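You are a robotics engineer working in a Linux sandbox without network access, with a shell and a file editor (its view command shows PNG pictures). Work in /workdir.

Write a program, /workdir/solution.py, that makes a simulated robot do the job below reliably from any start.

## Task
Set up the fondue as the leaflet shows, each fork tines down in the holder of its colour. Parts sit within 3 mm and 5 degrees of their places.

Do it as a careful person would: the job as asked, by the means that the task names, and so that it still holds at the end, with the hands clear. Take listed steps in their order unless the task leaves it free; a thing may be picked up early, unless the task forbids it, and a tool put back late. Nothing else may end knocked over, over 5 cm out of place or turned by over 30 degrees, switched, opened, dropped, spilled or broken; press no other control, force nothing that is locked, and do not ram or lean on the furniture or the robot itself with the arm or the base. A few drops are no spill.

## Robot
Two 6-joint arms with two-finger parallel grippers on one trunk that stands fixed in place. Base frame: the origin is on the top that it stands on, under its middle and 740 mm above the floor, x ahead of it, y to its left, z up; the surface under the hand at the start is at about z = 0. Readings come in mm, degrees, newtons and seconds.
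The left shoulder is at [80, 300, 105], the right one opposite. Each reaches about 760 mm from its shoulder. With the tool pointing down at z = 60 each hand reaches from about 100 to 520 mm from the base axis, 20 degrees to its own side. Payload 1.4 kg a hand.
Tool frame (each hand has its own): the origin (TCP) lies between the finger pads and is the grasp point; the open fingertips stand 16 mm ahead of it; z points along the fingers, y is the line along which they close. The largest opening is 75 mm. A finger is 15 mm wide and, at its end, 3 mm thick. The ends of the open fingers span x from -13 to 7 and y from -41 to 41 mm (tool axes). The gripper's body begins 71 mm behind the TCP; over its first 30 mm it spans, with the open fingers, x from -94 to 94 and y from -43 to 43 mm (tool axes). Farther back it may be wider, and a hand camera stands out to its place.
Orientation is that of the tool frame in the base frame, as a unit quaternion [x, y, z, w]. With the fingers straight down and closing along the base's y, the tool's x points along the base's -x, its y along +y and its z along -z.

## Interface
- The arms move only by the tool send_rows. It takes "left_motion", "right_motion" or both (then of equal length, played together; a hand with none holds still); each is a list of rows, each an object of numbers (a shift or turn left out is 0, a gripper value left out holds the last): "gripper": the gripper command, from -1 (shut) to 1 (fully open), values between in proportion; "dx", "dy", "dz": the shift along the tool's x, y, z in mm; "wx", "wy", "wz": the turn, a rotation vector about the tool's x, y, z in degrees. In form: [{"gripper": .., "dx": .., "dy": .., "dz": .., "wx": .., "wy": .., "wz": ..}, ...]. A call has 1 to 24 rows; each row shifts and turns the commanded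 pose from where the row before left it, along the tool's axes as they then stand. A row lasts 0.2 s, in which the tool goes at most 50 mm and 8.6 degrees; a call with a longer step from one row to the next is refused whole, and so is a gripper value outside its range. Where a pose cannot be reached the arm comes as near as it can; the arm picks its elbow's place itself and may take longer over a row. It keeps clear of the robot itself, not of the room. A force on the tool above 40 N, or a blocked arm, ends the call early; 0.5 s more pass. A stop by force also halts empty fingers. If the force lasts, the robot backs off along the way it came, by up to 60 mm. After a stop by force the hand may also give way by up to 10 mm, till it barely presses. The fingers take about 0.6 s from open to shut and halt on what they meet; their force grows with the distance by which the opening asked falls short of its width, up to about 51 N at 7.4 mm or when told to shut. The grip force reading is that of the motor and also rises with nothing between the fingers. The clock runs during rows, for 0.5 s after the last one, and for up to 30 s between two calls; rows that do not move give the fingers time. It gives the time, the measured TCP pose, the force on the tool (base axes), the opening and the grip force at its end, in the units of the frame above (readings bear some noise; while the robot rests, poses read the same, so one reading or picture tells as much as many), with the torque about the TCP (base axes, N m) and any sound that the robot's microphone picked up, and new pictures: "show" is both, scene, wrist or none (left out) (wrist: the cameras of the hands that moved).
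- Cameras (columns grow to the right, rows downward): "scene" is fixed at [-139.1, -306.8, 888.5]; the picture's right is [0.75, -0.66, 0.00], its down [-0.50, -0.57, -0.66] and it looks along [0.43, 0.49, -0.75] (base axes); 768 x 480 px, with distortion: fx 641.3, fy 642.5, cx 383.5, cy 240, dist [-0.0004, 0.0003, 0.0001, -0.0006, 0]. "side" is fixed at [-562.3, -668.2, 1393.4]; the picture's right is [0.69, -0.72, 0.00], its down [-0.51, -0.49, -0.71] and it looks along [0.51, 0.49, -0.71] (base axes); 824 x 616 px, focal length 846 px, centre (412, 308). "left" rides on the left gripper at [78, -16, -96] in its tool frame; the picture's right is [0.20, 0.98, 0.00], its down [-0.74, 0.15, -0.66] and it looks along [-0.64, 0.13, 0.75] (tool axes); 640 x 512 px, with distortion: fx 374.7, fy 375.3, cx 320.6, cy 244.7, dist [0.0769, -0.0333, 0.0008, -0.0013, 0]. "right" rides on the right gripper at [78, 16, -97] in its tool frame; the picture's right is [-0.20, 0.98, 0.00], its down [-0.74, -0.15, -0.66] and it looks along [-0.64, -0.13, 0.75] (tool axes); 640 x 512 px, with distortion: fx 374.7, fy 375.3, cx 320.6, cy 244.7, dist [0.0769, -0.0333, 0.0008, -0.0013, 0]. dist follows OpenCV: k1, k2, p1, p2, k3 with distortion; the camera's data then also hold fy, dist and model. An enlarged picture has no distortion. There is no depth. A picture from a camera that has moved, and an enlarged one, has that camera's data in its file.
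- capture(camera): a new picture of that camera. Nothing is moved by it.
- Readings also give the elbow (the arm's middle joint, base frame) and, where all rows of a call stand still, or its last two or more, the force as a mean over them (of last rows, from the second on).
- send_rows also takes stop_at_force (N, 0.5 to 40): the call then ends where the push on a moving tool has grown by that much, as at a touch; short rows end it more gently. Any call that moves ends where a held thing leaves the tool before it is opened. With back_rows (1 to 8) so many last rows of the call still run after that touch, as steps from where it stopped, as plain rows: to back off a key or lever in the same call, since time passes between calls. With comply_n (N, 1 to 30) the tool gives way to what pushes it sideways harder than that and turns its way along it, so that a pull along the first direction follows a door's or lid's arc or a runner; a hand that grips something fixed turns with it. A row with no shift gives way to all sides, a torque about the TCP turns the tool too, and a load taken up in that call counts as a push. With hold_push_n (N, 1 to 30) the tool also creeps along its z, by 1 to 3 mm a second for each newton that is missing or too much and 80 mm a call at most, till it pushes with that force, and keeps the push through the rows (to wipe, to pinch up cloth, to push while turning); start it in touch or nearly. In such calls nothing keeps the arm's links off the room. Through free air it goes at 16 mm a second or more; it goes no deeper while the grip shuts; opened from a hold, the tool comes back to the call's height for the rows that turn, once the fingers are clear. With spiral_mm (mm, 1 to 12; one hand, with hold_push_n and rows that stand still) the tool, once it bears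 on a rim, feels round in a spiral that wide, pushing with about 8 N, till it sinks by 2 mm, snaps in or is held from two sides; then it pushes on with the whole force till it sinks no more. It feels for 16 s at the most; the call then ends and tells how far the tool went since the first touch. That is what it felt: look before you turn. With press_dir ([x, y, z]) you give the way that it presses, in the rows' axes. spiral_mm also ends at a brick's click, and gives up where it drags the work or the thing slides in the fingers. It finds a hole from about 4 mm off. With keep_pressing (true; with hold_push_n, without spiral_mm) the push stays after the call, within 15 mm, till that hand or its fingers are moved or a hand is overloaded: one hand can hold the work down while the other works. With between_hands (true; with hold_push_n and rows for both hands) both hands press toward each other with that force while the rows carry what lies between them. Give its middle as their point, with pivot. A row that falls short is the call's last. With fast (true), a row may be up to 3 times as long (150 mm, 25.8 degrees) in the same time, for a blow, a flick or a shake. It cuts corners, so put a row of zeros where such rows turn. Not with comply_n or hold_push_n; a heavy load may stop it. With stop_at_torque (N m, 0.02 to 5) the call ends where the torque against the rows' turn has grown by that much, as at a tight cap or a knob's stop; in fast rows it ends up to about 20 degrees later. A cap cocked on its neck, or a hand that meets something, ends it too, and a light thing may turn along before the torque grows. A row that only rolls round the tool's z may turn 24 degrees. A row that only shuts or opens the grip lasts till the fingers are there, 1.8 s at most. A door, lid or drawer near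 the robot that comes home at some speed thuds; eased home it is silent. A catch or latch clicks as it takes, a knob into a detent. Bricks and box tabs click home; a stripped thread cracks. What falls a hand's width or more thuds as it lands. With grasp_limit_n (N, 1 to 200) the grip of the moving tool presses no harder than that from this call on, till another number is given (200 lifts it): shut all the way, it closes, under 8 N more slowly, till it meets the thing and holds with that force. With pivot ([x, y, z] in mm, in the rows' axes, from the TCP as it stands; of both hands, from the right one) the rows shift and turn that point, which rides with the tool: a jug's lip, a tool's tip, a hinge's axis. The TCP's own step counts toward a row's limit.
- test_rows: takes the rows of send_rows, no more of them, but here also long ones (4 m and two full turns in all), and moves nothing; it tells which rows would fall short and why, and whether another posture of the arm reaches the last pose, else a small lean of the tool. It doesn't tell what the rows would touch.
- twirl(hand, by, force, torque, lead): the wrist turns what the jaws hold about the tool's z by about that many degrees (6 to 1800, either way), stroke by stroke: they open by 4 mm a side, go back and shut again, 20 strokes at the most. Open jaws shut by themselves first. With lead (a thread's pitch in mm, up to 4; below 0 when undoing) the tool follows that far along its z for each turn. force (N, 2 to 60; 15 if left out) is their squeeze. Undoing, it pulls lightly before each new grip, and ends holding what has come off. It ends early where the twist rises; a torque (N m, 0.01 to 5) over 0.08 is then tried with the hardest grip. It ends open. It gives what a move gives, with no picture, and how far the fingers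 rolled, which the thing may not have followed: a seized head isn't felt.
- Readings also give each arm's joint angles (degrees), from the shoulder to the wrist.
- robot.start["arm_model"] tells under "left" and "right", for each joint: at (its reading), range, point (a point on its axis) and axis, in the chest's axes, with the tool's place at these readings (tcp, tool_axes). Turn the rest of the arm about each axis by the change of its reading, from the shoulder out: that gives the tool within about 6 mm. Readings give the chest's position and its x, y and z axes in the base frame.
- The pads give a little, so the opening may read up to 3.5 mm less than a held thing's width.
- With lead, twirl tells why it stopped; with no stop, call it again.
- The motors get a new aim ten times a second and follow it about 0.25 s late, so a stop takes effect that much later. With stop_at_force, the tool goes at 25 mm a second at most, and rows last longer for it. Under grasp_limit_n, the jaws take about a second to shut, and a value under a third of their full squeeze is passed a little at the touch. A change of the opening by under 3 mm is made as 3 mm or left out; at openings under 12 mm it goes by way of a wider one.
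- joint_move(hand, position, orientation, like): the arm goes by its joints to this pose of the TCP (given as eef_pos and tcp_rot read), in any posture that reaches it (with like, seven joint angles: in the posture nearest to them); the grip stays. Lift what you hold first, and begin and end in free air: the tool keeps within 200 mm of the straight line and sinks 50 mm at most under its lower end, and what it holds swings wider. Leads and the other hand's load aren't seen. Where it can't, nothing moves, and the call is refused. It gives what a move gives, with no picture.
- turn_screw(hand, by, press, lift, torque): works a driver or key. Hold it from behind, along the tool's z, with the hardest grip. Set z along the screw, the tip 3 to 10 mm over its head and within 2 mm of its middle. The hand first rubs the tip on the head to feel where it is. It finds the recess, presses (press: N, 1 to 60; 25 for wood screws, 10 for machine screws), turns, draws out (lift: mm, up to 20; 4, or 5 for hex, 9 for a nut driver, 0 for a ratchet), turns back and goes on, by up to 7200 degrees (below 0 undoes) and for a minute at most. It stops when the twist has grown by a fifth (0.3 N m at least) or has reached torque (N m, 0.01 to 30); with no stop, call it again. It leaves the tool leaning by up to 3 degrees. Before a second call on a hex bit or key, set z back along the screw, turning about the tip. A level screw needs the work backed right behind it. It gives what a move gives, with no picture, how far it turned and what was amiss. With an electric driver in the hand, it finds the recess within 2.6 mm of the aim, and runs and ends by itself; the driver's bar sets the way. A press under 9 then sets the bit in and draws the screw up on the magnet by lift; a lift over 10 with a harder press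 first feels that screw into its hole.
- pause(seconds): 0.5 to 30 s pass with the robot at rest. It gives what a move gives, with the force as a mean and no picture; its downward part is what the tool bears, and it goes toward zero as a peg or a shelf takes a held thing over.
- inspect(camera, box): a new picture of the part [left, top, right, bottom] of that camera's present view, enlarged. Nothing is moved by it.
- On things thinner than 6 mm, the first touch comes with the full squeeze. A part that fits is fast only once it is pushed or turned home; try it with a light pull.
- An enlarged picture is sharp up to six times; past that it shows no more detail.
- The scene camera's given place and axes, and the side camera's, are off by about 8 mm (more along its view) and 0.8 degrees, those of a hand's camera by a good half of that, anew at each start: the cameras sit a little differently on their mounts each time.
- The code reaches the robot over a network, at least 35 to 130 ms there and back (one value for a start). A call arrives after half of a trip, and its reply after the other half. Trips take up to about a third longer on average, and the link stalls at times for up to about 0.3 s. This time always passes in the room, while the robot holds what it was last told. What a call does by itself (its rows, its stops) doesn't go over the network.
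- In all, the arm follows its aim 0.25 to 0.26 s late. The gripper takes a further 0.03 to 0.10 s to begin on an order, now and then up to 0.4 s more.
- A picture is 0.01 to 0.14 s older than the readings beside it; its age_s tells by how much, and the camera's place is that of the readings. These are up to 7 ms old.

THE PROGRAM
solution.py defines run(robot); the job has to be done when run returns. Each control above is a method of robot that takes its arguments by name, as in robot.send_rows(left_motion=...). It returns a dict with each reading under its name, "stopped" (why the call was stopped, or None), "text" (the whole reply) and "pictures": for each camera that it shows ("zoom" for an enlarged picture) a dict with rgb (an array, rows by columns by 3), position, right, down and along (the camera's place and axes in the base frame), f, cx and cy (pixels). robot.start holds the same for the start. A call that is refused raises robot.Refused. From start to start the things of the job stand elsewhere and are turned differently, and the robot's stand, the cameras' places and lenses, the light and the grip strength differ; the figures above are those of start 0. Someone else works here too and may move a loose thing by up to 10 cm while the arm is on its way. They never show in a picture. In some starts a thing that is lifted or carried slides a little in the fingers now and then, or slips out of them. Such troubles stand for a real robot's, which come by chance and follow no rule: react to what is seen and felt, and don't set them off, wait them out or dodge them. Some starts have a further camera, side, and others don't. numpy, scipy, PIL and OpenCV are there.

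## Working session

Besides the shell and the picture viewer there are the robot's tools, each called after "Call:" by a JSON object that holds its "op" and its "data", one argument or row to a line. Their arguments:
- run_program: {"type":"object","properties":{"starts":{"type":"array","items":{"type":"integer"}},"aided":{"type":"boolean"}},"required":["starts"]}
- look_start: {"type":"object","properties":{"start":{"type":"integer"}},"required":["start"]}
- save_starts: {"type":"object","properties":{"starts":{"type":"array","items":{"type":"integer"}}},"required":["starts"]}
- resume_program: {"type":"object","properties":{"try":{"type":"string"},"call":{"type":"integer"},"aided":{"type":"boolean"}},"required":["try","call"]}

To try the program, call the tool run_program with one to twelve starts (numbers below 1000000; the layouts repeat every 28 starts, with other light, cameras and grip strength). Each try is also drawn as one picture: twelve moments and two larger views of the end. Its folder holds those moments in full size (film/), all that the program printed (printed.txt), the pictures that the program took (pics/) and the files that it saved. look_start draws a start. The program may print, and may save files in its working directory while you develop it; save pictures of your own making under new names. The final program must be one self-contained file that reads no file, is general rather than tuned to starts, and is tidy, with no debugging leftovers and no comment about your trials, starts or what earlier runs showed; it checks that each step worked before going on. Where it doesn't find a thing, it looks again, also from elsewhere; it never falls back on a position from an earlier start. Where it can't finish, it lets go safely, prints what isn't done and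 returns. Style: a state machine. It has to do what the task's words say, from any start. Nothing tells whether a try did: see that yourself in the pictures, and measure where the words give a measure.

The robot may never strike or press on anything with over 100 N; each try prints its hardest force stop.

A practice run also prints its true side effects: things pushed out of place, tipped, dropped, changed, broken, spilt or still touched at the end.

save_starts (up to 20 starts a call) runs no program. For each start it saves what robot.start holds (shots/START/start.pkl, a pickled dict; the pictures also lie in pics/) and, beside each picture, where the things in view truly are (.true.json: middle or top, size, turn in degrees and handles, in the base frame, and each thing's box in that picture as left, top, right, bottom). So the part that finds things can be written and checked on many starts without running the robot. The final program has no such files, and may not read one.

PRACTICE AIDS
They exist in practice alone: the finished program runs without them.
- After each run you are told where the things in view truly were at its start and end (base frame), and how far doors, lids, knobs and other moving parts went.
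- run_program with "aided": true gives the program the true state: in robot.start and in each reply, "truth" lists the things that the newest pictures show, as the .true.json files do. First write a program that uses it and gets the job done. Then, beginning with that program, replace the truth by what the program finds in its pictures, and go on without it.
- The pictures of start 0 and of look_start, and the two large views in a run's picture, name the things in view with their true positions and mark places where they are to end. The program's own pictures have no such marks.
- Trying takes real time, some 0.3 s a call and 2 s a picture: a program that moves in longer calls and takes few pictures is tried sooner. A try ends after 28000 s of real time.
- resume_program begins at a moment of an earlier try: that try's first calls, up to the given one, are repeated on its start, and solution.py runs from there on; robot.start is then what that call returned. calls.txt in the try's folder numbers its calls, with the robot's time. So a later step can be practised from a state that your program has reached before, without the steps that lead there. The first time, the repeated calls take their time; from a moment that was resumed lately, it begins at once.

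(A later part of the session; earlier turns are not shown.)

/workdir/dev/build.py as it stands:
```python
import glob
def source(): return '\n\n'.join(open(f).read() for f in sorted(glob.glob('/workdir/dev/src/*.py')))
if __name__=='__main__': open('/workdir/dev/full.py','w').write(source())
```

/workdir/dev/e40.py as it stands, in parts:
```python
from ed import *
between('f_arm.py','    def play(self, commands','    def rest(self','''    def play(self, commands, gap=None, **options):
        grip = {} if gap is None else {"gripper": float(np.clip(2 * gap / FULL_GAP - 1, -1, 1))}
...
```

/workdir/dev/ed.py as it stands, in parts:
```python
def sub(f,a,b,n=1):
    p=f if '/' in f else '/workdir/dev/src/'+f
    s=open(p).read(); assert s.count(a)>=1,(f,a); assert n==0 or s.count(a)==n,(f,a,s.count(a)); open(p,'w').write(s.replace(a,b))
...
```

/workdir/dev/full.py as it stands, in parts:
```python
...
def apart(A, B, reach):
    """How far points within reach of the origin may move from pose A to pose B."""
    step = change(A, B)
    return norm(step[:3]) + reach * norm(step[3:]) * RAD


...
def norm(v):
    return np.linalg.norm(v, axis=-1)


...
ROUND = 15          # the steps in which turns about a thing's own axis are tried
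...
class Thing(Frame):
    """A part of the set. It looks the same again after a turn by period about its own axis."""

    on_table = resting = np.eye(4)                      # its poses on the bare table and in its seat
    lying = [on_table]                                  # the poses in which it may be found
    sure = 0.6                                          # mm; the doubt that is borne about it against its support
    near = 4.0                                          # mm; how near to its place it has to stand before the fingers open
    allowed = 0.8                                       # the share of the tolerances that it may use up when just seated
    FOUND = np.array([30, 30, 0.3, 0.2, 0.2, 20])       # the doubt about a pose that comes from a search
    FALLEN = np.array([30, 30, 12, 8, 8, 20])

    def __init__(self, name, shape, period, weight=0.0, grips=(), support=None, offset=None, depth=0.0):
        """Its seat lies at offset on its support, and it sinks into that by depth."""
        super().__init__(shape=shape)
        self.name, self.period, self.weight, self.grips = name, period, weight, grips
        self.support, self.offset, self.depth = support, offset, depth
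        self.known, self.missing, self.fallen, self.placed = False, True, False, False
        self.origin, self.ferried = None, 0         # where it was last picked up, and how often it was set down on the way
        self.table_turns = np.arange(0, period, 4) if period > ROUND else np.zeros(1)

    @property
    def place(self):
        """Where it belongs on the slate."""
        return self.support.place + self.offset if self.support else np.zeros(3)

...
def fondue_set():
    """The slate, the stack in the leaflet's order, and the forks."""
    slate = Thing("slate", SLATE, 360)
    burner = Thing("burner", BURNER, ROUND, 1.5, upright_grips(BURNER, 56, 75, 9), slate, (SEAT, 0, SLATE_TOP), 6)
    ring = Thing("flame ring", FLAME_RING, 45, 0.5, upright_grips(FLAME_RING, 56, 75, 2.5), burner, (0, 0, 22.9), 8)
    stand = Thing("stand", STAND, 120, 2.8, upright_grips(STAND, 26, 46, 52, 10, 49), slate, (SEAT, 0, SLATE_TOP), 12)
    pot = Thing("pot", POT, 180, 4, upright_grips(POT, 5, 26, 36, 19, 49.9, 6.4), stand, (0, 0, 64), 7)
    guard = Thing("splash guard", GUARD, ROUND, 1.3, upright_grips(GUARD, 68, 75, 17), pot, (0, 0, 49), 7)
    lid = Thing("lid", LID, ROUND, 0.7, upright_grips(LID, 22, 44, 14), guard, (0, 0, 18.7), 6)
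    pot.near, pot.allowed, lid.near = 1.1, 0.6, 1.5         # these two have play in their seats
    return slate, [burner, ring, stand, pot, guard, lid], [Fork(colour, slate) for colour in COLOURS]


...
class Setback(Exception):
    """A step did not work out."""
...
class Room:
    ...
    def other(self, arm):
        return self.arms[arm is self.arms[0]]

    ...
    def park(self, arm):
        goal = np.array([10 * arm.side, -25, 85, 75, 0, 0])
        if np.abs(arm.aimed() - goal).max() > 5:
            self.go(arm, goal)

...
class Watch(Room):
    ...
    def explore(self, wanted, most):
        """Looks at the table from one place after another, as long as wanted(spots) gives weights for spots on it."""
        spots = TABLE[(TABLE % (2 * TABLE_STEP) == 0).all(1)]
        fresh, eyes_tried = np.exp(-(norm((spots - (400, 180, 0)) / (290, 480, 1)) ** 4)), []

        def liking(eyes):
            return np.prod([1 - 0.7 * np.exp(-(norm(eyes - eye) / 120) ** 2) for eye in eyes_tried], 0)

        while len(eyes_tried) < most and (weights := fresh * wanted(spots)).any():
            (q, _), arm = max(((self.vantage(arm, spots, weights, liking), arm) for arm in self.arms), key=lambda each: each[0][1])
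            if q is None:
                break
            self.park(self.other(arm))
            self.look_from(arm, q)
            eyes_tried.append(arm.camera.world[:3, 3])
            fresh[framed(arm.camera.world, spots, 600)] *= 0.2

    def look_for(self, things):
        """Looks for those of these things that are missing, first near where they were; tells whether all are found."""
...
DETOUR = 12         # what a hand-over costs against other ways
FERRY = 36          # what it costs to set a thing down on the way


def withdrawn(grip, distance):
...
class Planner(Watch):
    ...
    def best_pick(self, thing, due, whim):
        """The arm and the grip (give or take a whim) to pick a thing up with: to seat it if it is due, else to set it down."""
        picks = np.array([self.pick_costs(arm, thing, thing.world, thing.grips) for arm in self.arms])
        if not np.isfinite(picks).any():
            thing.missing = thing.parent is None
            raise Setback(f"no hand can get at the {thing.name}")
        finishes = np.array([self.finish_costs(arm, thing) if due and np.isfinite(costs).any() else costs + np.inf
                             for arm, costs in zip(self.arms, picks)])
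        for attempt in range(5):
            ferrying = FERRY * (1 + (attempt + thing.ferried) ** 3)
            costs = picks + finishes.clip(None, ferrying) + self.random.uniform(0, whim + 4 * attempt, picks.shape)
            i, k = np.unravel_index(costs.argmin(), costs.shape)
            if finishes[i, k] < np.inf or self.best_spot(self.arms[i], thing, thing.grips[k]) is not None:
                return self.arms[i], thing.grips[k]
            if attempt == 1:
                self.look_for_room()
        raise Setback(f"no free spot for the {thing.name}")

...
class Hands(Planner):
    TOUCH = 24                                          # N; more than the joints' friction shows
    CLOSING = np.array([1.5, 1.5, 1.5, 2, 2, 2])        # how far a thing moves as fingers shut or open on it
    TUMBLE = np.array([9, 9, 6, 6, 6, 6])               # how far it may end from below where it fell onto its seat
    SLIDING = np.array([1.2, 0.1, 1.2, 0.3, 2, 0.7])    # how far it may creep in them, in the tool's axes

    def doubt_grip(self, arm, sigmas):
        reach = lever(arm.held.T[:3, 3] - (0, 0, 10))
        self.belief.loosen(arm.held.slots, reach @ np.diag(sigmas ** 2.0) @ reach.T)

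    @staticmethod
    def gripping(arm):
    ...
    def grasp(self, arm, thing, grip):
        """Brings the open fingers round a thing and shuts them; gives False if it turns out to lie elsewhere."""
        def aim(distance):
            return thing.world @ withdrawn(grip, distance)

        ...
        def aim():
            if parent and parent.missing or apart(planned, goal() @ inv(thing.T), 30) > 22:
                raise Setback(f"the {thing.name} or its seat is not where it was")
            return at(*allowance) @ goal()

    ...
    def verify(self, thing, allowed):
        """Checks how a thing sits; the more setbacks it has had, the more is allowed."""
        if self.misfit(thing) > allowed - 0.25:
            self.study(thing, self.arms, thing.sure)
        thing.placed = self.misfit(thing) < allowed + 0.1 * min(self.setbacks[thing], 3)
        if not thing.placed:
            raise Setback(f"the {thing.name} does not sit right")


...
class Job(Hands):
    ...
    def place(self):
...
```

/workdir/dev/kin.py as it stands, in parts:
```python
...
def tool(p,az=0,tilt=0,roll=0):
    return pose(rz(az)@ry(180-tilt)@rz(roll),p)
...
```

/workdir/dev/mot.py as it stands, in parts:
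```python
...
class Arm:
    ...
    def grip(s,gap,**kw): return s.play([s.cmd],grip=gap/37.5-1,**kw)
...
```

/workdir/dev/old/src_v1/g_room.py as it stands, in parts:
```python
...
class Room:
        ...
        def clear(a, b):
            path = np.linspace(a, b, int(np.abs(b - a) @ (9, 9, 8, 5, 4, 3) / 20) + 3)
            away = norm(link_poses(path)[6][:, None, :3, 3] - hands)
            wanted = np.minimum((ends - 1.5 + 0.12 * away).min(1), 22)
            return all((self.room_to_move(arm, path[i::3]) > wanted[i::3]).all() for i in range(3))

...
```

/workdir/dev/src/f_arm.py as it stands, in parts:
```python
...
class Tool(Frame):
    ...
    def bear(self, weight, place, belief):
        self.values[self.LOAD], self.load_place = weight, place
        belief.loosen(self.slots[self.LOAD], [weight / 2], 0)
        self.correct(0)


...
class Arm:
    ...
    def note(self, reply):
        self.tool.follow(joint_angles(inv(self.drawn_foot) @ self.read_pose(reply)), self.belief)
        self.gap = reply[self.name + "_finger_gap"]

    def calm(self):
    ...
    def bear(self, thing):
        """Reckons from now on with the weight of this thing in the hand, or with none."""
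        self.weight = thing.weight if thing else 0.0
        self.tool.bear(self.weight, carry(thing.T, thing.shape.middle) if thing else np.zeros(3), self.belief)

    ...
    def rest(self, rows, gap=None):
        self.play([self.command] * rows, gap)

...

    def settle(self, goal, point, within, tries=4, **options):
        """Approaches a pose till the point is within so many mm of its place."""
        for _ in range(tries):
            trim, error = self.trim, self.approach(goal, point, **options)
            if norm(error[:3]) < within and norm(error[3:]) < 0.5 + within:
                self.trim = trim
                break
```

```bash
cd /workdir/dev; cat wrap.py; cat /tmp/m026.py; cat w1.py
```

```text
"""Runs the job with a log (log.txt), overlays (ov/) and a record of all replies (rec.pkl)."""
import sys,os,pickle,traceback,time,types
import numpy as np, cv2
import build
M=types.ModuleType('fullsnap'); sys.modules['fullsnap']=M; SRC=open(os.environ['SRC']).read() if os.environ.get('SRC') else build.source(); open('full_used.py','w').write(SRC) if os.getcwd().startswith('/workdir/runs') else None
exec(compile(SRC,'/workdir/dev/full.py','exec'),M.__dict__); globals().update({k:v for k,v in M.__dict__.items() if not k.startswith('__')})
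np.set_printoptions(precision=1,suppress=True,linewidth=200)
NAMES={'slate':'fondue slate','burner':'fondue burner','flame ring':'flame ring','stand':'pot stand','pot':'fondue pot','splash guard':'splash guard','lid':'fondue lid',**{c+' fork':c+' fondue fork' for c in COLOURS}}
class Log:
    f=None; n=0; t=0
    @classmethod
    def w(c,*a): c.f.write('%4d %5.0f '%(c.n,c.t)+' '.join(map(str,a))+'\n'); c.f.flush()
def pack(r):
    r=dict(r)
    r['pictures']={k:{**p,'rgb':cv2.imencode('.png',p['rgb'],[cv2.IMWRITE_PNG_COMPRESSION,1])[1]} for k,p in r.get('pictures',{}).items()}; return r
def unpack(r):
    r=dict(r); r['pictures']={k:{**p,'rgb':cv2.imdecode(p['rgb'],1)} for k,p in r['pictures'].items()}; return r
class Rec:
    def __init__(s,robot,record=True):
        s.r=robot; s.start=robot.start; s.Refused=robot.Refused; s.last=robot.start; s.truth={t['name']:t for t in robot.start.get('truth') or []}; s.fresh=set(); s.out=open('rec.pkl','wb') if record else None
        if record: pickle.dump(pack(robot.start),s.out)
    def send_rows(s,**o): return s.call('send_rows',o)
    def pause(s,**o): return s.call('pause',o)
    def capture(s,**o): return s.call('capture',o)
    def inspect(s,**o): return s.call('inspect',o)
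    def call(s,name,o):
        Log.n+=1
        try: r=getattr(s.r,name)(**o)
        except s.Refused as e:
            Log.w('REFUSED',e); s.out and pickle.dump(dict(refused=str(e)),s.out); raise
        if 'left_force' in r: s.last=r; Log.t=r['time_s']
        if s.out: pickle.dump({**pack(r),'call':o,'name':name},s.out); s.out.flush()
        for t in r.get('truth') or []:
            old=s.truth.get(t['name']); held=[a for a in s.job.arms if a.held and NAMES[a.held.name]==t['name']]
            if not held and old and (norm(np.subtract(t['centre'],old['centre']))>1.9 or abs(t['tilt']-old['tilt'])>1.5): Log.w('   moved',t['name'],old['centre'],'->',t['centre'],'tilt',t['tilt'],'yaw',t['yaw'])
        s.truth.update({t['name']:t for t in r.get('truth') or []}); s.fresh={t['name'] for t in r.get('truth') or []}
        if r.get('stopped'): n='left' if 'left_motion' in o else 'right'; Log.w('STOPPED',n,r['stopped'],r[n+'_force'])
        if r.get('sound'): Log.w('SOUND',r['sound'])
        return r
def draw(view,things,seen,g=.8):
    im=np.ascontiguousarray((255*(view.rgb/255.)**g).astype('uint8'))
    for t in things:
        for p in Trace(view,t,things,6).pixels: cv2.circle(im,(int(p[0]*16),int(p[1]*16)),10,(0,255,255) if t in seen else (255,0,255),-1,cv2.LINE_AA,4)
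    return im
fits=[]
_init=M.Fit.__init__
def init(s,view,thing,*a,**k): _init(s,view,thing,*a,**k); fits.append(s)
M.Fit.__init__=init
_app=M.Arm.approach
def approach(s,goal,point,*a,**k):
    e=_app(s,goal,point,*a,**k); Log.w('   app',s.name[0],'z %.0f'%carry(goal,point)[2],'err',e,'trim',s.trim,'F',np.array(s.robot.last[s.name+'_force'])); return e
M.Arm.approach=approach
class Ev:
    f=None; depth=0; job=None
def names(J): return {**{t.name:t for t in J.things},**{a.name:a for a in J.arms},**{a.name+'.tool':a.tool for a in J.arms}}
def spy(cls,name):
    old=getattr(cls,name)
    def new(s,*a,**k):
        top=Ev.depth==0 and Ev.f and Ev.job; n=Log.n
        if top and name!='look':
            N={id(v):k for k,v in names(Ev.job).items()}
            pickle.dump((name,n,N.get(id(s)),[] if name=='note' else [('@',N[id(x)]) if id(x) in N else x for x in a]),Ev.f)
        Ev.depth+=1
        try: return old(s,*a,**k)
        finally: Ev.depth-=1
    setattr(cls,name,new)
for c,n in((M.Arm,'note'),(M.Arm,'bear'),(M.Belief,'loosen'),(M.Belief,'hand_over'),(M.Belief,'level')): spy(c,n)
class Dev(M.Job):
    pictures=True
    def snap(s,name):
        if name in('choose','wake','recover'): return
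        os.makedirs('snap',exist_ok=True)
        class P(pickle.Pickler):
            def persistent_id(p,o): return 'robot' if o is s.robot else 'refused' if o is s.robot.Refused else 'none' if isinstance(o,M.View) else None
        with open('snap/%04d_%s.pkl'%(Log.n,name),'wb') as f: P(f).dump(s.__dict__ if False else s)
    def __init__(s,robot): s.robot=robot; robot.job=s; super().__init__(robot); Ev.job=s
    def view(s,arm,bl,focus=None):
        s.lastview=super().view(arm,bl,focus)
        if s.looking:
            Ev.f and (pickle.dump(('look',Log.n,arm.name,[('@',focus.name) if focus else None]),Ev.f),Ev.f.flush()); Ev.depth+=1
        return s.lastview
    looking=False
    def look(s,arm,focus=None):
        fits.clear(); before={t:t.missing for t in s.things}; s.looking=True; d=Ev.depth
        try: verdicts=super().look(arm,focus)
        finally: s.looking=False; Ev.depth=d
        v=s.lastview; items=[]; seen=[t for t in s.things if verdicts[t]]
        for t in s.things:
            f=[f for f in fits if f.thing is t and f.count>=8]
            if f and (t in(s.thing,s.slate) or t not in seen and f[-1].count>=20 or before[t]):
                items.append('%s%s %d/%.2f'%('' if t in seen else '!',t.name[:5],f[-1].count,f[-1].share)+(' %s'%f[-1].step if t is s.thing and not before[t] else '')+(' MISSING' if t.missing else ' found' if before[t] else ''))
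        t=s.thing; T=s.robot.truth
        if t and NAMES[t.name] in s.robot.fresh: items.append('err %s tilt %.1f/%s'%(carry(t.world,(0,0,78.5 if t in s.forks else t.shape.high[2]/2))-T[NAMES[t.name]]['centre'],angle_between(t.world[:3,2],UP),T[NAMES[t.name]]['tilt']))
        if 'fondue slate' in s.robot.fresh and s.slate in seen: items.append('serr %s'%(carry(s.slate.world,(0,0,34))-T['fondue slate']['centre']))
        if t and t.offset and t.known and norm(s.seat(t)[:3,3]-t.world[:3,3])<100: items.append('vg %.2f'%s.vagueness(t))
        Log.w('  look',arm.name[0],'gap %.1f'%arm.gap+(' z%.1f d%d e%d'%(v.f[0]/375,norm(v.world[:3,3]-focus.world[:3,3]),90-angle_between(v.world[:3,3]-focus.world[:3,3],UP)) if focus and v else ''),'; '.join(items))
        if s.pictures:
            os.makedirs('ov',exist_ok=True); cv2.imwrite('ov/%04d.jpg'%Log.n,draw(v,s.standing(),seen)[...,::-1],[cv2.IMWRITE_JPEG_QUALITY,88])
        return verdicts
    def grasp(s,arm,thing,grip):
        T=thing.world@grip.pose; Log.w(' grasp',arm.name,thing.name,grip.kind,'tilt %.0f'%angle_between(T[:3,2],-UP),'at',T[:3,3],'q',arm.angles(T)); r=super().grasp(arm,thing,grip); Log.w(' grasped',r,'gap',arm.gap); return r
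    def put(s,arm,goal,depth=0,parent=None):
        Log.w(' put',arm.name,arm.held.name,'at',goal()[:3,3],'q',arm.angles(goal()@inv(arm.held.T))); Log.goal=goal; return super().put(arm,goal,depth,parent)
    def withdraw(s,arm,thing,*a):
        if s.arm is arm and s.state!='hand_over': Log.w(' release: off goal',change(Log.goal(),thing.world),s.true_error(thing) if thing.parent else '')
        return super().withdraw(arm,thing,*a)
    def misfit(s,thing): r=super().misfit(thing); Log.w(' MISFIT',thing.name,'%.2f'%r,change(s.seat(thing),thing.world),'abs',(inv(s.slate.world)@thing.world)[:3,3]-thing.place,s.true_error(thing)); return r
    def best_outlook(s,arm,thing,eyes): r=super().best_outlook(arm,thing,eyes); Log.w('  outlook',arm.name[0],'%.2f'%r[0]); return r
    def true_error(s,thing):
        T=s.robot.truth; a,b=T.get(NAMES[thing.name]),T.get('fondue slate')
        if not(a and b and thing.offset): return ''
        return 'TRUE %s tilt %s'%(carry(inv(at(*b['centre'][:2],0)@rz(b['yaw'])),a['centre'])-thing.place-(0,0,78.5 if thing in s.forks else thing.shape.high[2]/2),a['tilt'])
for name in 'wake survey choose pick hand_over set_down place recover finish give_up review check'.split():
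    def make(name):
        def state(s):
            s.state=name; s.snap(name)
            if name!='choose': Log.w(name.upper(),s.thing.name if s.thing else '')
            try: return getattr(M.Job,name)(s)
            except s.troubles as e: Log.w('SETBACK',name,type(e).__name__,e); raise
        state.__name__=name; return state
    if hasattr(M.Job,name): setattr(Dev,name,make(name))
def run(robot,cls=Dev):
    Log.f=open('log.txt','w'); Log.n=0; Ev.f=open('events.pkl','wb'); Ev.job=None
    R=Rec(robot)
    try: cls(R).run()
    except Exception: Log.w(traceback.format_exc()); print('CRASH')
class Replay:
    class Refused(Exception): pass
    class End(BaseException): pass
    def __init__(s,d,until=10**9): s.f=open(d+'/rec.pkl','rb'); s.start=unpack(pickle.load(s.f)); s.n=0; s.until=until
    def send_rows(s,**o):
        s.n+=1
        if s.n>s.until: raise s.End
        try: r=pickle.load(s.f)
        except EOFError: raise s.End
        if 'refused' in r: raise s.Refused(r['refused'])
        assert r['call'].keys()==o.keys(),('diverged',s.n,r['call'].keys(),o.keys())
        return unpack(r)
    pause=capture=inspect=send_rows

M.Frame.berth=0
def load(path,robot=None):
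    class U(pickle.Unpickler):
        def persistent_load(u,k): return robot if k=='robot' else Replay.Refused if k=='refused' else None
    return U(open(path,'rb')).load()
_respun=M.Watch.respun
def respun(s,view,thing,fit):
    T=thing.T; r=_respun(s,view,thing,fit)
    if r is not fit: Log.w('  RESPUN',thing.name,'%.0f'%(bearing((inv(T)@thing.T)[:3,0])+r.step[5]),'keyed %.1f %.1f'%(fit.keyed,r.keyed))
    return r
M.Watch.respun=respun
import numpy as np
D={404:((330,236,-107),[(254,170),(291,159),(326,148),(363,138)],[(337,260),(338,260),(337,260),(338,260),(338,260),(338,260)],-107,-108),
405:((393,214,-89),[(341,128),(379,129),(416,136),(455,134)],[(392,238),(393,238),(393,239),(395,238),(395,238),(395,238)],-89,-89),
406:((397,227,-90),[(342,142),(380,142),(418,148),(453,141)],[(397,252),(398,253),(397,252),(398,251),(398,251),(398,252)],-90,-91),
407:((447,227,-90),[(392,142),(428,141),(466,141),(503,141)],[(446,252),(447,252),(447,252),(448,252),(448,252),(448,251)],-90,91),
390:((366,216,-17),[(424,135),(438,170),(454,209),(463,251)],[(342,223),(343,223),(343,223),(343,223),(343,223),(343,222)],-137,-16),
391:((447,227,-90),[(392,142),(428,141),(463,142),(503,141)],[(446,252),(447,252),(447,252),(448,251),(448,251),(448,251)],-90,-90),
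392:((423,213,-94),[(362,132),(400,129),(436,126),(173,-60)],[(425,237),(425,237),(425,238),(424,237),(424,237),(425,237)],-94,84),
393:((359,401,-164),[(263,430),(274,392),(281,359),(292,321)],[(384,408),(384,408),(384,408),(384,408),(384,408),(384,409)],-164,17),
394:((316,226,9),[(409,184),(401,224),(397,259),(386,299)],[(292,221),(292,221),(291,222),(291,223),(291,223),(291,223)],-111,10),
395:((447,227,-90),[(392,142),(429,149),(466,141),(504,141)],[(446,252),(446,252),(447,252),(448,253),(448,253),(448,253)],-90,-91),
397:((275,172,8),[(362,125),(357,162),(357,203),(348,237)],[(251,168),(251,167),(251,168),(251,169),(251,169),(251,168)],128,8),
399:((354,184,-177),[(269,233),(272,195),(273,158),(278,120)],[(380,186),(380,186),(378,186),(380,185),(380,185),(380,185)],-177,3)}
import re
ALL={}
for f in('/tmp/m022.py','/tmp/m025.py'):
    s=open(f).read(); ns={}; exec(s[:s.index('for s,')],ns); ALL.update(ns['D'])
ALL.update(D); P=[]
for s,((x,y,a),F,S,ys,yp) in ALL.items():
    c,n=np.cos(np.radians(a)),np.sin(np.radians(a)); R=np.array([[c,n],[-n,c]])
    f=(np.array(F)-(x,y))@R.T-[(82,v) for v in(-57,-19,19,57)]; st=(np.array(S)-(x,y))@R.T-(-25,0); P.append(st@R)
    if s in D: print(s,'forks',np.linalg.norm(f,axis=1).round(1),'stack',np.linalg.norm(st,axis=1).round(1),(ys-a+60)%120-60,(yp-a+90)%180-90)
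P=np.array(P); print('mean (base axes)',P.mean(0).round(2).tolist(),'\nsd',P.std(0).round(2).tolist())
"""wrapper smoke test on the dry sim"""
import wrap as W,sim,sys,os,types
from sim import *
os.makedirs('/tmp/w1',exist_ok=True); os.chdir('/tmp/w1')
M=W.M
s=0; T={**truth(28),**truth(0)}
class F(Fake):
    def send_rows(s,**o):
        r=super().send_rows(**o); r['truth']=list(T.values()); r['pictures']={}; return r
R=F(start(s)); R.X={}
class Inner(M.Job):
    seenby=False
    sight_fingers,look,vagueness=Dry.sight_fingers,Dry.look,Dry.vagueness
    def grasp(s,arm,thing,grip): R.width=grip.width; return super().grasp(arm,thing,grip)
import importlib
Base=getattr(importlib.import_module(sys.argv[1]),"Ex") if len(sys.argv)>1 else W.Dev
class D(Base,Inner): pictures=False; lastview=None
W.Log.f=open('log.txt','w'); W.Ev.f=open('events.pkl','wb')
Rc=W.Rec(R); Rc.X={}; J=D(Rc); R.job=J; J.looks=0; J.story=[]; J.truth={t:tpose(T[NAMES[t.name]]) for t in J.things}
J.run()
```

```bash
cd /workdir/runs/027_start392; cat printed.txt | head -60; tail -5 calls.txt; sed -n 1,60p solution.py | head -80; cat ../026_start392/printed.txt
```

```text
start [182.3 -83.1  22.6] F [ 3.1 -9.  18.4] T [-0.47  0.25  0.11] y [0.82 0.54 0.19] None
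up [182.4 -83.   22.9] F [ 3.  -6.4 12.4] T [-0.3   0.18  0.01] y [0.82 0.54 0.19] None
up [182.5 -82.7  23.6] F [ 1.5 -2.7  4.2] T [-0.14  0.15  0.04] y [0.82 0.54 0.2 ] None
up [182.7 -82.6  23.9] F [ 0.5 -3.  -1.3] T [0.03 0.02 0.  ] y [0.82 0.54 0.2 ] None
up [185.9 -81.8  26.1] F [ 1.5 -1.5 -3.3] T [0.04 0.06 0.03] y [0.81 0.54 0.21] None
up [187.6 -80.4  28.6] F [ 1.6 -0.7 -3.1] T [ 0.07 -0.02  0.02] y [0.81 0.54 0.22] None
up [188.1 -79.8  30.5] F [ 0.9 -1.1 -3.5] T [ 0.12 -0.06  0.02] y [0.81 0.54 0.23] None
up [188.  -79.9  32.7] F [ 1.9 -0.9 -3.4] T [ 0.11 -0.03  0.  ] y [0.81 0.54 0.23] None
up [187.7 -80.   34.7] F [ 0.3 -0.3 -3.8] T [0.09 0.01 0.03] y [0.81 0.54 0.23] None
up [187.8 -79.9  36.9] F [ 0.5 -0.6 -3.8] T [ 0.1  -0.03  0.  ] y [0.81 0.54 0.22] None
up [187.4 -79.2  43. ] F [ 1.7 -0.7 -3.4] T [0.07 0.02 0.03] y [0.81 0.54 0.23] None
down [186.3 -80.   42. ] F [ 0.2 -1.5  2.4] T [0.04 0.02 0.  ] y [0.81 0.54 0.22] None
down [185.  -81.1  40.1] F [ 1.4 -1.1  2.5] T [0.03 0.09 0.04] y [0.81 0.54 0.21] None
down [185.3 -81.1  38.6] F [0.5 0.7 3.1] T [0.02 0.05 0.03] y [0.81 0.54 0.21] None
down [185.6 -81.   36. ] F [-1.1  0.1  2.7] T [-0.01  0.08  0.07] y [0.81 0.54 0.21] None
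down [185.3 -81.   34.1] F [-0.2 -0.5  3.1] T [-0.01  0.07  0.06] y [0.81 0.54 0.21] None
down [186.1 -81.3  31.7] F [0.5 1.  2.7] T [-0.06  0.11  0.  ] y [0.81 0.54 0.21] None
down [185.  -81.8  29.4] F [ 0.6 -1.4  2.1] T [-0.08  0.08  0.03] y [0.81 0.54 0.21] None
down [185.6 -81.2  28.2] F [ 0.4 -0.4  2.4] T [-0.03  0.09  0.04] y [0.81 0.54 0.22] None
down [186.4 -81.2  26.1] F [-0.1  0.3  2.7] T [ 0.    0.1  -0.01] y [0.81 0.54 0.21] None
down [185.6 -81.4  23.8] F [-0.2 -1.   5.9] T [-0.19  0.03  0.  ] y [0.81 0.54 0.21] None
down [184.9 -81.5  23.4] F [-0.6 -4.7 13.1] T [-0.37  0.08  0.01] y [0.81 0.54 0.21] None
down [184.8 -81.6  23.1] F [ 1.  -4.4 18.3] T [-0.47  0.15  0.05] y [0.81 0.54 0.21] None
[{'name': 'white fondue fork', 'centre': [173.0, -60.0, 6.0], 'size': [12.0, 12.0, 157.0], 'yaw': 32.0, 'tilt': 90, 'foot_top_z': [-2.0, 13.0]}]
1036 1262.7 s send_rows
1037 1263.5 s send_rows
1038 1264.3 s send_rows
1039 1265.1 s send_rows
1040 1265.2 s inspect
import numpy as np
from scipy.spatial.transform import Rotation
def run(robot):
    def show(tag,r):
        R=Rotation.from_quat(r['right_tcp_rot']).as_matrix()
        print(tag,np.round(r['right_eef_pos'],1),'F',np.round(r['right_force'],1),'T',np.round(r['right_torque'],2),'y',R[:,1].round(2),r['stopped'] if 'stopped' in r else '')
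        return R
    R=show('start',robot.start)
    def move(dz,**o):
        d=R.T@np.array([0,0,dz]); return robot.send_rows(right_motion=[dict(dx=d[0],dy=d[1],dz=d[2])],**o)
    for i in range(9): show('up',move(2))
    show('up',move(6))
    for i in range(12): show('down',move(-2))
    r=robot.inspect(camera='scene',box=[330,390,560,480])
    print([t for t in r['truth'] if 'white' in t['name']])
Setback in check: the pot does not sit right
Setback in check: the pot does not sit right
Setback in check: the pot does not sit right
Setback in pick: stopped in row 1 (right hand): the force on the tool passed its limit at 45 N (the readings are from after the stop); the commanded pose is now the measured one
Setback in pick: stopped in row 1 (right hand): the force on the tool passed its limit at 44 N (the readings are from after the stop); the commanded pose is now the measured one
Setback in pick: stopped in row 1 (right hand): the force on the tool passed its limit at 42 N (the readings are from after the stop); the commanded pose is now the measured one
Setback in pick: stopped in row 1 (right hand): the force on the tool passed its limit at 46 N (the readings are from after the stop); the commanded pose is now the measured one
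Setback in pick: stopped in row 1 (right hand): the force on the tool passed its limit at 46 N (the readings are from after the stop); the commanded pose is now the measured one
Setback in pick: stopped in row 1 (right hand): the force on the tool passed its limit at 42 N (the readings are from after the stop); the commanded pose is now the measured one
Setback in pick: stopped in row 1 (right hand): the force on the tool passed its limit at 43 N (the readings are from after the stop); the commanded pose is now the measured one
Setback in pick: stopped in row 1 (right hand): the force on the tool passed its limit at 45 N (the readings are from after the stop); the commanded pose is now the measured one
Setback in pick: stopped in row 1 (right hand): the force on the tool passed its limit at 43 N (the readings are from after the stop); the commanded pose is now the measured one
Setback in pick: stopped in row 1 (right hand): the force on the tool passed its limit at 46 N (the readings are from after the stop); the commanded pose is now the measured one
Not done: white fork
```

```bash
cd /workdir/dev; python fz.py 015 016 018 020 023 024 | cut -c1-260 | head -70; grep -n "def apart" -A6 src/*.py; grep -n "\.settle(" src/*.py
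```

```text
burner None 49 free [-3.3 -2.   1.8  3.4  3.8  3.9] late [2.1 2.3 3.  3.7 4.  4. ] rise [-0.9 -0.7  0.6  1.5  2.   2.4]
flame ring None 48 free [-3.  -1.5  1.4  3.3  3.6  3.8] late [2.  2.2 3.  5.4 6.7 7.5] rise [-1.3 -1.   0.5  2.6  4.3  5.5]
stand None 47 free [-3.8 -2.6  1.7  3.1  3.7  3.8] late [1.7 2.1 3.  3.5 3.7 3.8] rise [-0.9 -0.5  0.2  1.3  1.7  1.9]
pot None 70 free [-4.3 -2.9  1.6  3.2  3.5  3.8] late [1.4 1.7 3.  3.5 4.1 4.2] rise [-1.5 -1.   0.3  1.6  1.9  2.2]
splash guard None 111 free [-4.1 -2.6  1.3  3.3  3.7  4.1] late [1.4 2.  3.  3.9 4.2 4.4] rise [-1.8 -0.8  0.3  1.6  2.2  3.9]
lid None 52 free [-3.5 -1.8  1.7  3.4  3.9  4. ] late [1.8 2.3 3.  3.7 3.8 3.9] rise [-1.4 -0.7  0.1  1.4  1.7  1.9]
fork 0 204 free [-3.6 -1.8  1.1  3.1  3.6  3.9] late [ 0.7  1.5  2.9  6.2 22.5 25.5] rise [-2.3 -0.9  0.5  4.1 19.3 22.4]
fork 1 18 free [-1.5 -1.   1.8  3.2  4.2  4.2] late [ 3.1  3.3 15.2 25.7 30.7 31.9] rise [ 0.   0.2 12.7 23.5 28.3 29.5]
015_start65 888 white fork [201.8  76.   16.6] st [1 1 1 2 2 2 3 3 3 3] ez [-0.4  1.1  0.9 -1.6 -0.5 -0.1 -3.8 -3.2 -2.5 -2.3] Fz [ 3.  0. -2.  2.  7.  6. 12. 14. 19. 17.] grasped True gap 10.1
015_start65 967 white fork [231.1 -24.6  17.8] st [1 1 1 1 2 2 2 2 3 3 3 3] ez [-2.4 -0.4  0.2  0.8 -1.3 -1.  -0.9 -0.9 -3.6 -2.7 -2.8 -2.4] Fz [ 2.  2.  2.  2.  4.  5.  6.  5. 11. 16. 18. 17.] grasped True gap 10.3
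016_start83 719 white fork [189.9   7.5  17.9] st [1 1 1 2 2 3 3 3 3] ez [-2.9  0.8  0.3 -1.5 -0.3 -2.2 -2.1 -1.7 -1.2] Fz [ 3.  0. -0.  2.  4. 10. 13. 17. 20.] grasped True gap 10.1
016_start93 733 white fork [209.5  65.3  16.2] st [1 1 1 1 2 2 2 2 3 3 3 3] ez [-0.1  2.2  1.5  1.4 -3.2 -2.  -1.7 -1.1 -3.9 -3.7 -3.1 -2.5] Fz [ 2. -1. -0. -1.  3.  6.  8. 10. 14. 19. 25. 24.] grasped True gap 10.1
016_start97 678 white fork [209.9 127.3  15.7] st [1 1 2 2 2 2 3 3 3 3] ez [ 0.3  0.2 -2.1 -0.   0.5  0.2 -2.6 -2.  -1.7 -1.5] Fz [ 2.  2.  3.  6.  6.  4.  2. 10. 10. 11.] grasped True gap 9.9
018_start115 582 yellow fork [449.1  41.7  26.5] st [1 1 2 2 3 3 3 3] ez [-2.3  0.2 -0.1  0.3 -2.3 -1.7 -1.4 -1.4] Fz [ 3.  2.  3.  1.  4. 13. 13. 11.] grasped True gap 10.4
018_start115 813 white fork [190.3  81.1  17.4] st [1 1 1 1 2 2 2 2 3 3 3 3] ez [-1.3  1.2  0.3  0.9 -2.6  0.1  0.2 -0.1 -2.6 -2.  -2.1 -2.2] Fz [ 3.  1.  0.  2.  3.  6.  4.  3.  8. 12. 10. 10.] grasped True gap 9.9
018_start119 744 yellow fork [312.  -28.8  21.8] st [1 1 2 2 2 2 3 3 3 3] ez [-1.7 -0.  -3.  -2.7 -1.9 -1.5 -4.5 -4.  -4.1 -4.2] Fz [ 3.  1.  7. 10. 12.  9. 18. 20. 19. 19.] grasped True gap 10.1
020_start303 657 white fork [209.9 -52.5  19. ] st [1 1 2 2 2 2 3 3 3 3] ez [-3.6  0.1  0.3  0.1 -0.   0.  -2.2 -1.5 -1.6 -1.4] Fz [ 3.  2.  8.  4.  5.  5. 12. 16. 16. 20.] grasped True gap 10.4
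023_start361 200 yellow fork [324.9 166.5  37.9] st [1 1 1 1 2 2 2 2 3 3 3 3] ez [ 2.4  2.6  1.1  0.1 -2.5 -0.2 -0.2 -0.1 -2.3 -1.8 -1.7 -1.3] Fz [ 3. -2. -2. -2.  3.  7.  5.  8. 15. 18. 21. 22.] grasped True gap 15.6
023_start372 133 white fork [150.2 -21.9  29.3] st [1 1 1 2 2 3 3 3 3] ez [ 1.3  1.6  1.  -1.6 -0.2 -2.4 -2.3 -1.9 -1.7] Fz [ 3. -1. -1.  3.  9. 16. 18. 24. 26.] grasped True gap 9.8
023_start374 244 green fork [491.4 335.2  25. ] st [1 1 1 1 2 2 2 2 3 3 3 3] ez [-1.3  0.  -0.1 -0.1 -2.5 -1.6 -1.4 -1.3 -4.2 -3.1 -2.8 -2. ] Fz [ 1. -1. -0.  1.  6. 12.  9. 12. 18. 21. 23. 23.] grasped True gap 10.4
023_start374 289 green fork [205.1  50.6  16.3] st [1 1 1 2 2 2 2 3 3 3 3] ez [ 0.7  1.5  1.3 -4.2 -3.6 -3.2 -2.8 -2.9 -1.5 -1.5 -1.5] Fz [ 2.  0. -1. 10. 16. 22. 24. 29. 32. 32. 31.] grasped True gap 10.0
023_start376 249 white fork [306.5 -17.   17. ] st [1 1 1 1 2 2 2 2 3 3 3 3] ez [-1.6  1.3  1.5  1.3 -2.6 -2.5 -1.8 -1.6 -4.5 -3.5 -3.4 -3. ] Fz [ 3.  1. -1.  1.  5.  7.  9.  6. 15. 19. 20. 22.] grasped True gap 10.6
023_start377 205 green fork [305.7 -35.2  29.1] st [1 1 1 1 2 2 2 2 3 3 3 3] ez [ 0.7  1.1  2.2  1.9 -4.9 -2.2 -2.2 -1.6 -4.1 -3.4 -3.1 -2.4] Fz [ 2.  0.  1. -3.  2.  5.  4.  4. 13. 13. 14. 18.] grasped True gap 10.1
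023_start378 118 white fork [206.2 -47.8  30.4] st [1 1 2 2 2 3 3 3 3] ez [-1.8 -0.  -1.4 -0.9 -0.6 -3.1 -2.7 -2.6 -2.4] Fz [ 3.  2.  2.  5.  3.  9. 11. 16. 18.] grasped True gap 10.0
024_start361 116 white fork [285.1 -22.5  21. ] st [1 1 2 2 2 2 3 3 3 3] ez [-0.8  0.9 -2.3 -2.3 -1.7 -1.8 -3.5 -2.8 -2.6 -3.1] Fz [ 2.  0.  4.  8. 10.  7. 15. 16. 16. 15.] grasped True gap 10.6
024_start372 123 white fork [157.7  31.8  15.4] st [1 1 2 3 3 3 3] ez [ 0.   0.5 -0.4 -2.3 -1.5 -1.5 -1.3] Fz [ 3. -1.  3.  9. 12. 12. 14.] grasped True gap 10.0
024_start373 217 yellow fork [361.1  31.9  27.7] st [1 1 2 2 2 2 3 3 3 3] ez [ 0.8  0.2 -4.1 -1.7 -1.1 -1.  -3.3 -3.2 -3.  -2.3] Fz [-1. -0.  3.  8.  5.  4. 12. 13. 17. 15.] grasped True gap 10.6
024_start376 126 white fork [223.1 -13.6  24.6] st [1 1 2 2 3 3 3 3] ez [-0.8 -0.3 -0.3 -0.4 -2.6 -2.  -1.1 -1. ] Fz [ 2.  3.  5.  2. 11. 17. 22. 22.] grasped True gap 9.9
src/a_geom.py:92:def apart(A, B, reach):
src/a_geom.py-93-    """How far points within reach of the origin may move from pose A to pose B."""
src/a_geom.py-94-    step = change(A, B)
src/a_geom.py-95-    return norm(step[:3]) + reach * norm(step[3:]) * RAD
src/a_geom.py-96-
src/a_geom.py-97-
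src/a_geom.py-98-def lever(arm):
src/k_job.py:62:            arm.settle(aim(distance), np.array([0, 0, 12]), within, stop_at_force=self.TOUCH)
src/k_job.py:108:            arm.settle(goal() @ resting @ inv(thing.T), thing.T[:3, 3], 0.9, 3, stop_at_force=self.TOUCH)
```

```bash
cd /workdir/runs; for d in 025_* 026_*; do echo "== $d: $(cut -c1-90 $d/printed.txt | sed 's/Setback in //' | uniq -c | sed 's/^ *//' | tr '\n' '|')"; done; python /tmp/m026.py; grep -n "def change" -A6 ../dev/src/a_geom.py
```

```text
== 025_start380: 1 pick: the flame ring is not where it was|1 The fondue is set up.|
== 025_start381: 1 The fondue is set up.|
== 025_start382: 1 pick: stopped in row 7 (left hand): the held thing left the tool; the commanded|1 pick: the splash guard is not where it was|1 The fondue is set up.|
== 025_start383: 1 The fondue is set up.|
== 025_start384: 1 place: the yellow fork does not go down|1 The fondue is set up.|
== 025_start385: 1 place: the flame ring or its seat is not where it was|1 check: the pot does not sit right|1 place: stopped in row 5 (left hand): the held thing left the tool; the commande|1 The fondue is set up.|
== 025_start386: 2 place: the pot is not in its seat|1 place: the splash guard is not in its seat|1 The fondue is set up.|
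== 025_start387: 1 pick: stopped in row 7 (left hand): the held thing left the tool; the commanded|1 The fondue is set up.|
== 025_start400: 1 The fondue is set up.|
== 025_start401: 1 set_down: the white fork is not in its seat|1 The fondue is set up.|
== 025_start402: 1 place: the stand does not go down|1 The fondue is set up.|
== 025_start403: 1 The fondue is set up.|
== 026_start390: 1 The fondue is set up.|
== 026_start391: 1 place: the white fork does not go down|1 The fondue is set up.|
== 026_start392: 3 check: the pot does not sit right|10 pick: stopped in row 1 (right hand): the force on the tool passed its limit at |1 Not done: white fork|
== 026_start393: 1 pick: the pot is not where it was|1 pick: stopped in row 5 (left hand): the held thing left the tool; the commanded|1 The fondue is set up.|
== 026_start394: 1 place: the pot is not in its seat|1 The fondue is set up.|
== 026_start395: 1 place: stopped in row 1 (left hand): the held thing left the tool; the commande|1 The fondue is set up.|
== 026_start397: 1 The fondue is set up.|
== 026_start399: 2 place: the blue fork does not go down|1 review: the pot does not sit right|1 The fondue is set up.|
== 026_start404: 1 place: the pot or its seat is not where it was|1 The fondue is set up.|
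== 026_start405: 1 pick: stopped in row 7 (left hand): the held thing left the tool; the commanded|1 The fondue is set up.|
== 026_start406: 1 The fondue is set up.|
== 026_start407: 1 The fondue is set up.|
404 forks [4.9 5.2 4.4 3.8] stack [0.3 0.7 0.3 0.7 0.7 0.7] 0 -1
405 forks [4.7 4.5 4.5 3.7] stack [1.1 1.1 0.4 2.6 2.6 2.6] 0 0
406 forks [3.6 3.6 3.6 4.1] stack [0.  1.4 0.  1.4 1.4 1. ] 0 -1
407 forks [3.6 4.  4.  4.1] stack [1.  0.  0.  1.  1.  1.4] 0 1
390 forks [4.5 4.  4.2 4.9] stack [0.3 1.  1.  1.  1.  1.6] 0 1
391 forks [3.6 4.  4.2 4.1] stack [1.  0.  0.  1.4 1.4 1.4] 0 0
392 forks [  3.5   3.9   3.9 354.6] stack [1.  1.  0.3 1.2 1.2 1. ] 0 -2
393 forks [3.5 4.8 4.6 4.7] stack [1.  1.  1.  1.  1.  1.5] 0 1
394 forks [3.4 4.1 3.3 4.4] stack [1.3 1.3 0.3 1.  1.  1. ] 0 1
395 forks [3.6 4.1 4.  4. ] stack [1.  1.  0.  1.4 1.4 1.4] 0 -1
397 forks [2.9 3.2 3.5 2.9] stack [0.9 1.7 0.9 0.9 0.9 0.9] 0 0
399 forks [3.6 3.8 2.7 4. ] stack [1.2 1.2 1.2 1.1 1.1 1.1] 0 0
mean (base axes) [[-0.01, -0.12], [0.24, -0.14], [0.16, 0.08], [0.66, 0.05], [0.66, 0.05], [0.85, -0.03]] 
sd [[0.61, 0.57], [0.63, 0.66], [0.49, 0.46], [0.73, 0.75], [0.73, 0.75], [0.58, 0.76]]
83:def change(A, B):
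84-    """Shift and turn (about A's origin, in the outer axes) that take pose A to pose B."""
85-    return np.r_[B[:3, 3] - A[:3, 3], turn_of(B[:3, :3] @ A[:3, :3].T)]
86-
87-
88:def changed(T, step):
89-    return pose(turn(step[3:]) @ T[:3, :3], T[:3, 3] + step[:3])
90-
91-
92-def apart(A, B, reach):
93-    """How far points within reach of the origin may move from pose A to pose B."""
94-    step = change(A, B)
```

```bash
cd /workdir/dev; cat > e50.py <<'EOF'
from ed import *
sub('f_arm.py','''        self.gap = reply[self.name + "_finger_gap"]
''','''        self.gap, self.push = reply[self.name + "_finger_gap"], reply[self.name + "_force"][2]
''')
sub('f_arm.py','''    def settle(self, goal, point, within, tries=4, **options):
        """Approaches a pose till the point is within so many mm of its place."""
''','''    def settle(self, goal, point, within, tries=4, most_push=np.inf, **options):
        """Approaches a pose till the point is within so many mm of its place, or the tool is pushed up by over so many N."""
''')
sub('f_arm.py','''            if norm(error[:3]) < within and norm(error[3:]) < 0.5 + within:
''','''            if self.push > most_push or norm(error[:3]) < within and norm(error[3:]) < 0.5 + within:
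''')
sub('k_job.py','''    TOUCH = 24                                          # N; more than the joints' friction shows
''','''    TOUCH = 24                                          # N; more than the joints' friction shows
    GROUNDED = 9                                        # N; an upward push which shows that a fingertip stands on something
''')
sub('k_job.py','''            arm.settle(aim(distance), np.array([0, 0, 12]), within, stop_at_force=self.TOUCH)
        arm.rest(4, 0)
''','''            if distance or arm.push < self.GROUNDED:
                arm.settle(aim(distance), np.array([0, 0, 12]), within, most_push=self.GROUNDED, stop_at_force=self.TOUCH)
        if apart(arm.tool.world, aim(0), 0) > 9:
            raise Setback(f"the fingers don't get round the {thing.name}")
        arm.rest(4, 0)
''')
sub('k_job.py','''        self.park(self.other(arm))
        if self.grasp(arm, thing, grip):
            arm.bear(thing)
''','''        self.park(self.other(arm))
        thing.tried.append(thing.world @ grip.pose)
        if self.grasp(arm, thing, grip):
            thing.tried.clear()
            arm.bear(thing)
''')
sub('j_plan.py','''FERRY = 36          # what it costs to set a thing down on the way
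''','''FERRY = 36          # what it costs to set a thing down on the way
FUMBLE = 25         # what it costs to try a grip like one that has failed
''')
sub('j_plan.py','''            raise Setback(f"no hand can get at the {thing.name}")
''','''            raise Setback(f"no hand can get at the {thing.name}")
        picks += [FUMBLE * sum(apart(T, thing.world @ grip.pose, 60) < 20 for T in thing.tried) for grip in thing.grips]
''')
sub('g_things.py','''        self.table_turns = np.arange(0, period, 4) if period > ROUND else np.zeros(1)
''','''        self.tried = []                             # the tool's poses in the tries to pick it up that have failed since
        self.table_turns = np.arange(0, period, 4) if period > ROUND else np.zeros(1)
''')
sub('g_things.py','''    allowed = 0.8                                       # the share of the tolerances that it may use up when just seated
''','''    allowed, limit = 0.8, 1.25                          # the share of the tolerances that it may seem to use, at first and at most
''')
sub('g_things.py','''    pot.near, pot.allowed, lid.near = 1.1, 0.6, 1.5         # these two have play in their seats
''','''    pot.near, pot.allowed, pot.limit, lid.near = 1.1, 0.6, 0.92, 1.5        # these two have play in their seats
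''')
sub('k_job.py','''allowed + 0.1 * min(self.setbacks[thing], 3)
''','''min(allowed + 0.1 * self.setbacks[thing], thing.limit)
''')
EOF
python e50.py && python build.py && export OMP_NUM_THREADS=1 OPENBLAS_NUM_THREADS=1; grep -n "force" sim.py | head; (time python w1.py) 2>&1 | tail -5; awk 'length>140' full.py
```

```text
The fondue is set up.

real	0m27.149s
user	0m26.496s
sys	0m0.451s
```

```bash
cd /workdir; cp -r dev/src dev/old/src_v15; cat > solution.py <<'EOF'
import sys; sys.path.insert(0,"/workdir/dev")
from moved import run
EOF
```

```text
(no output)
```

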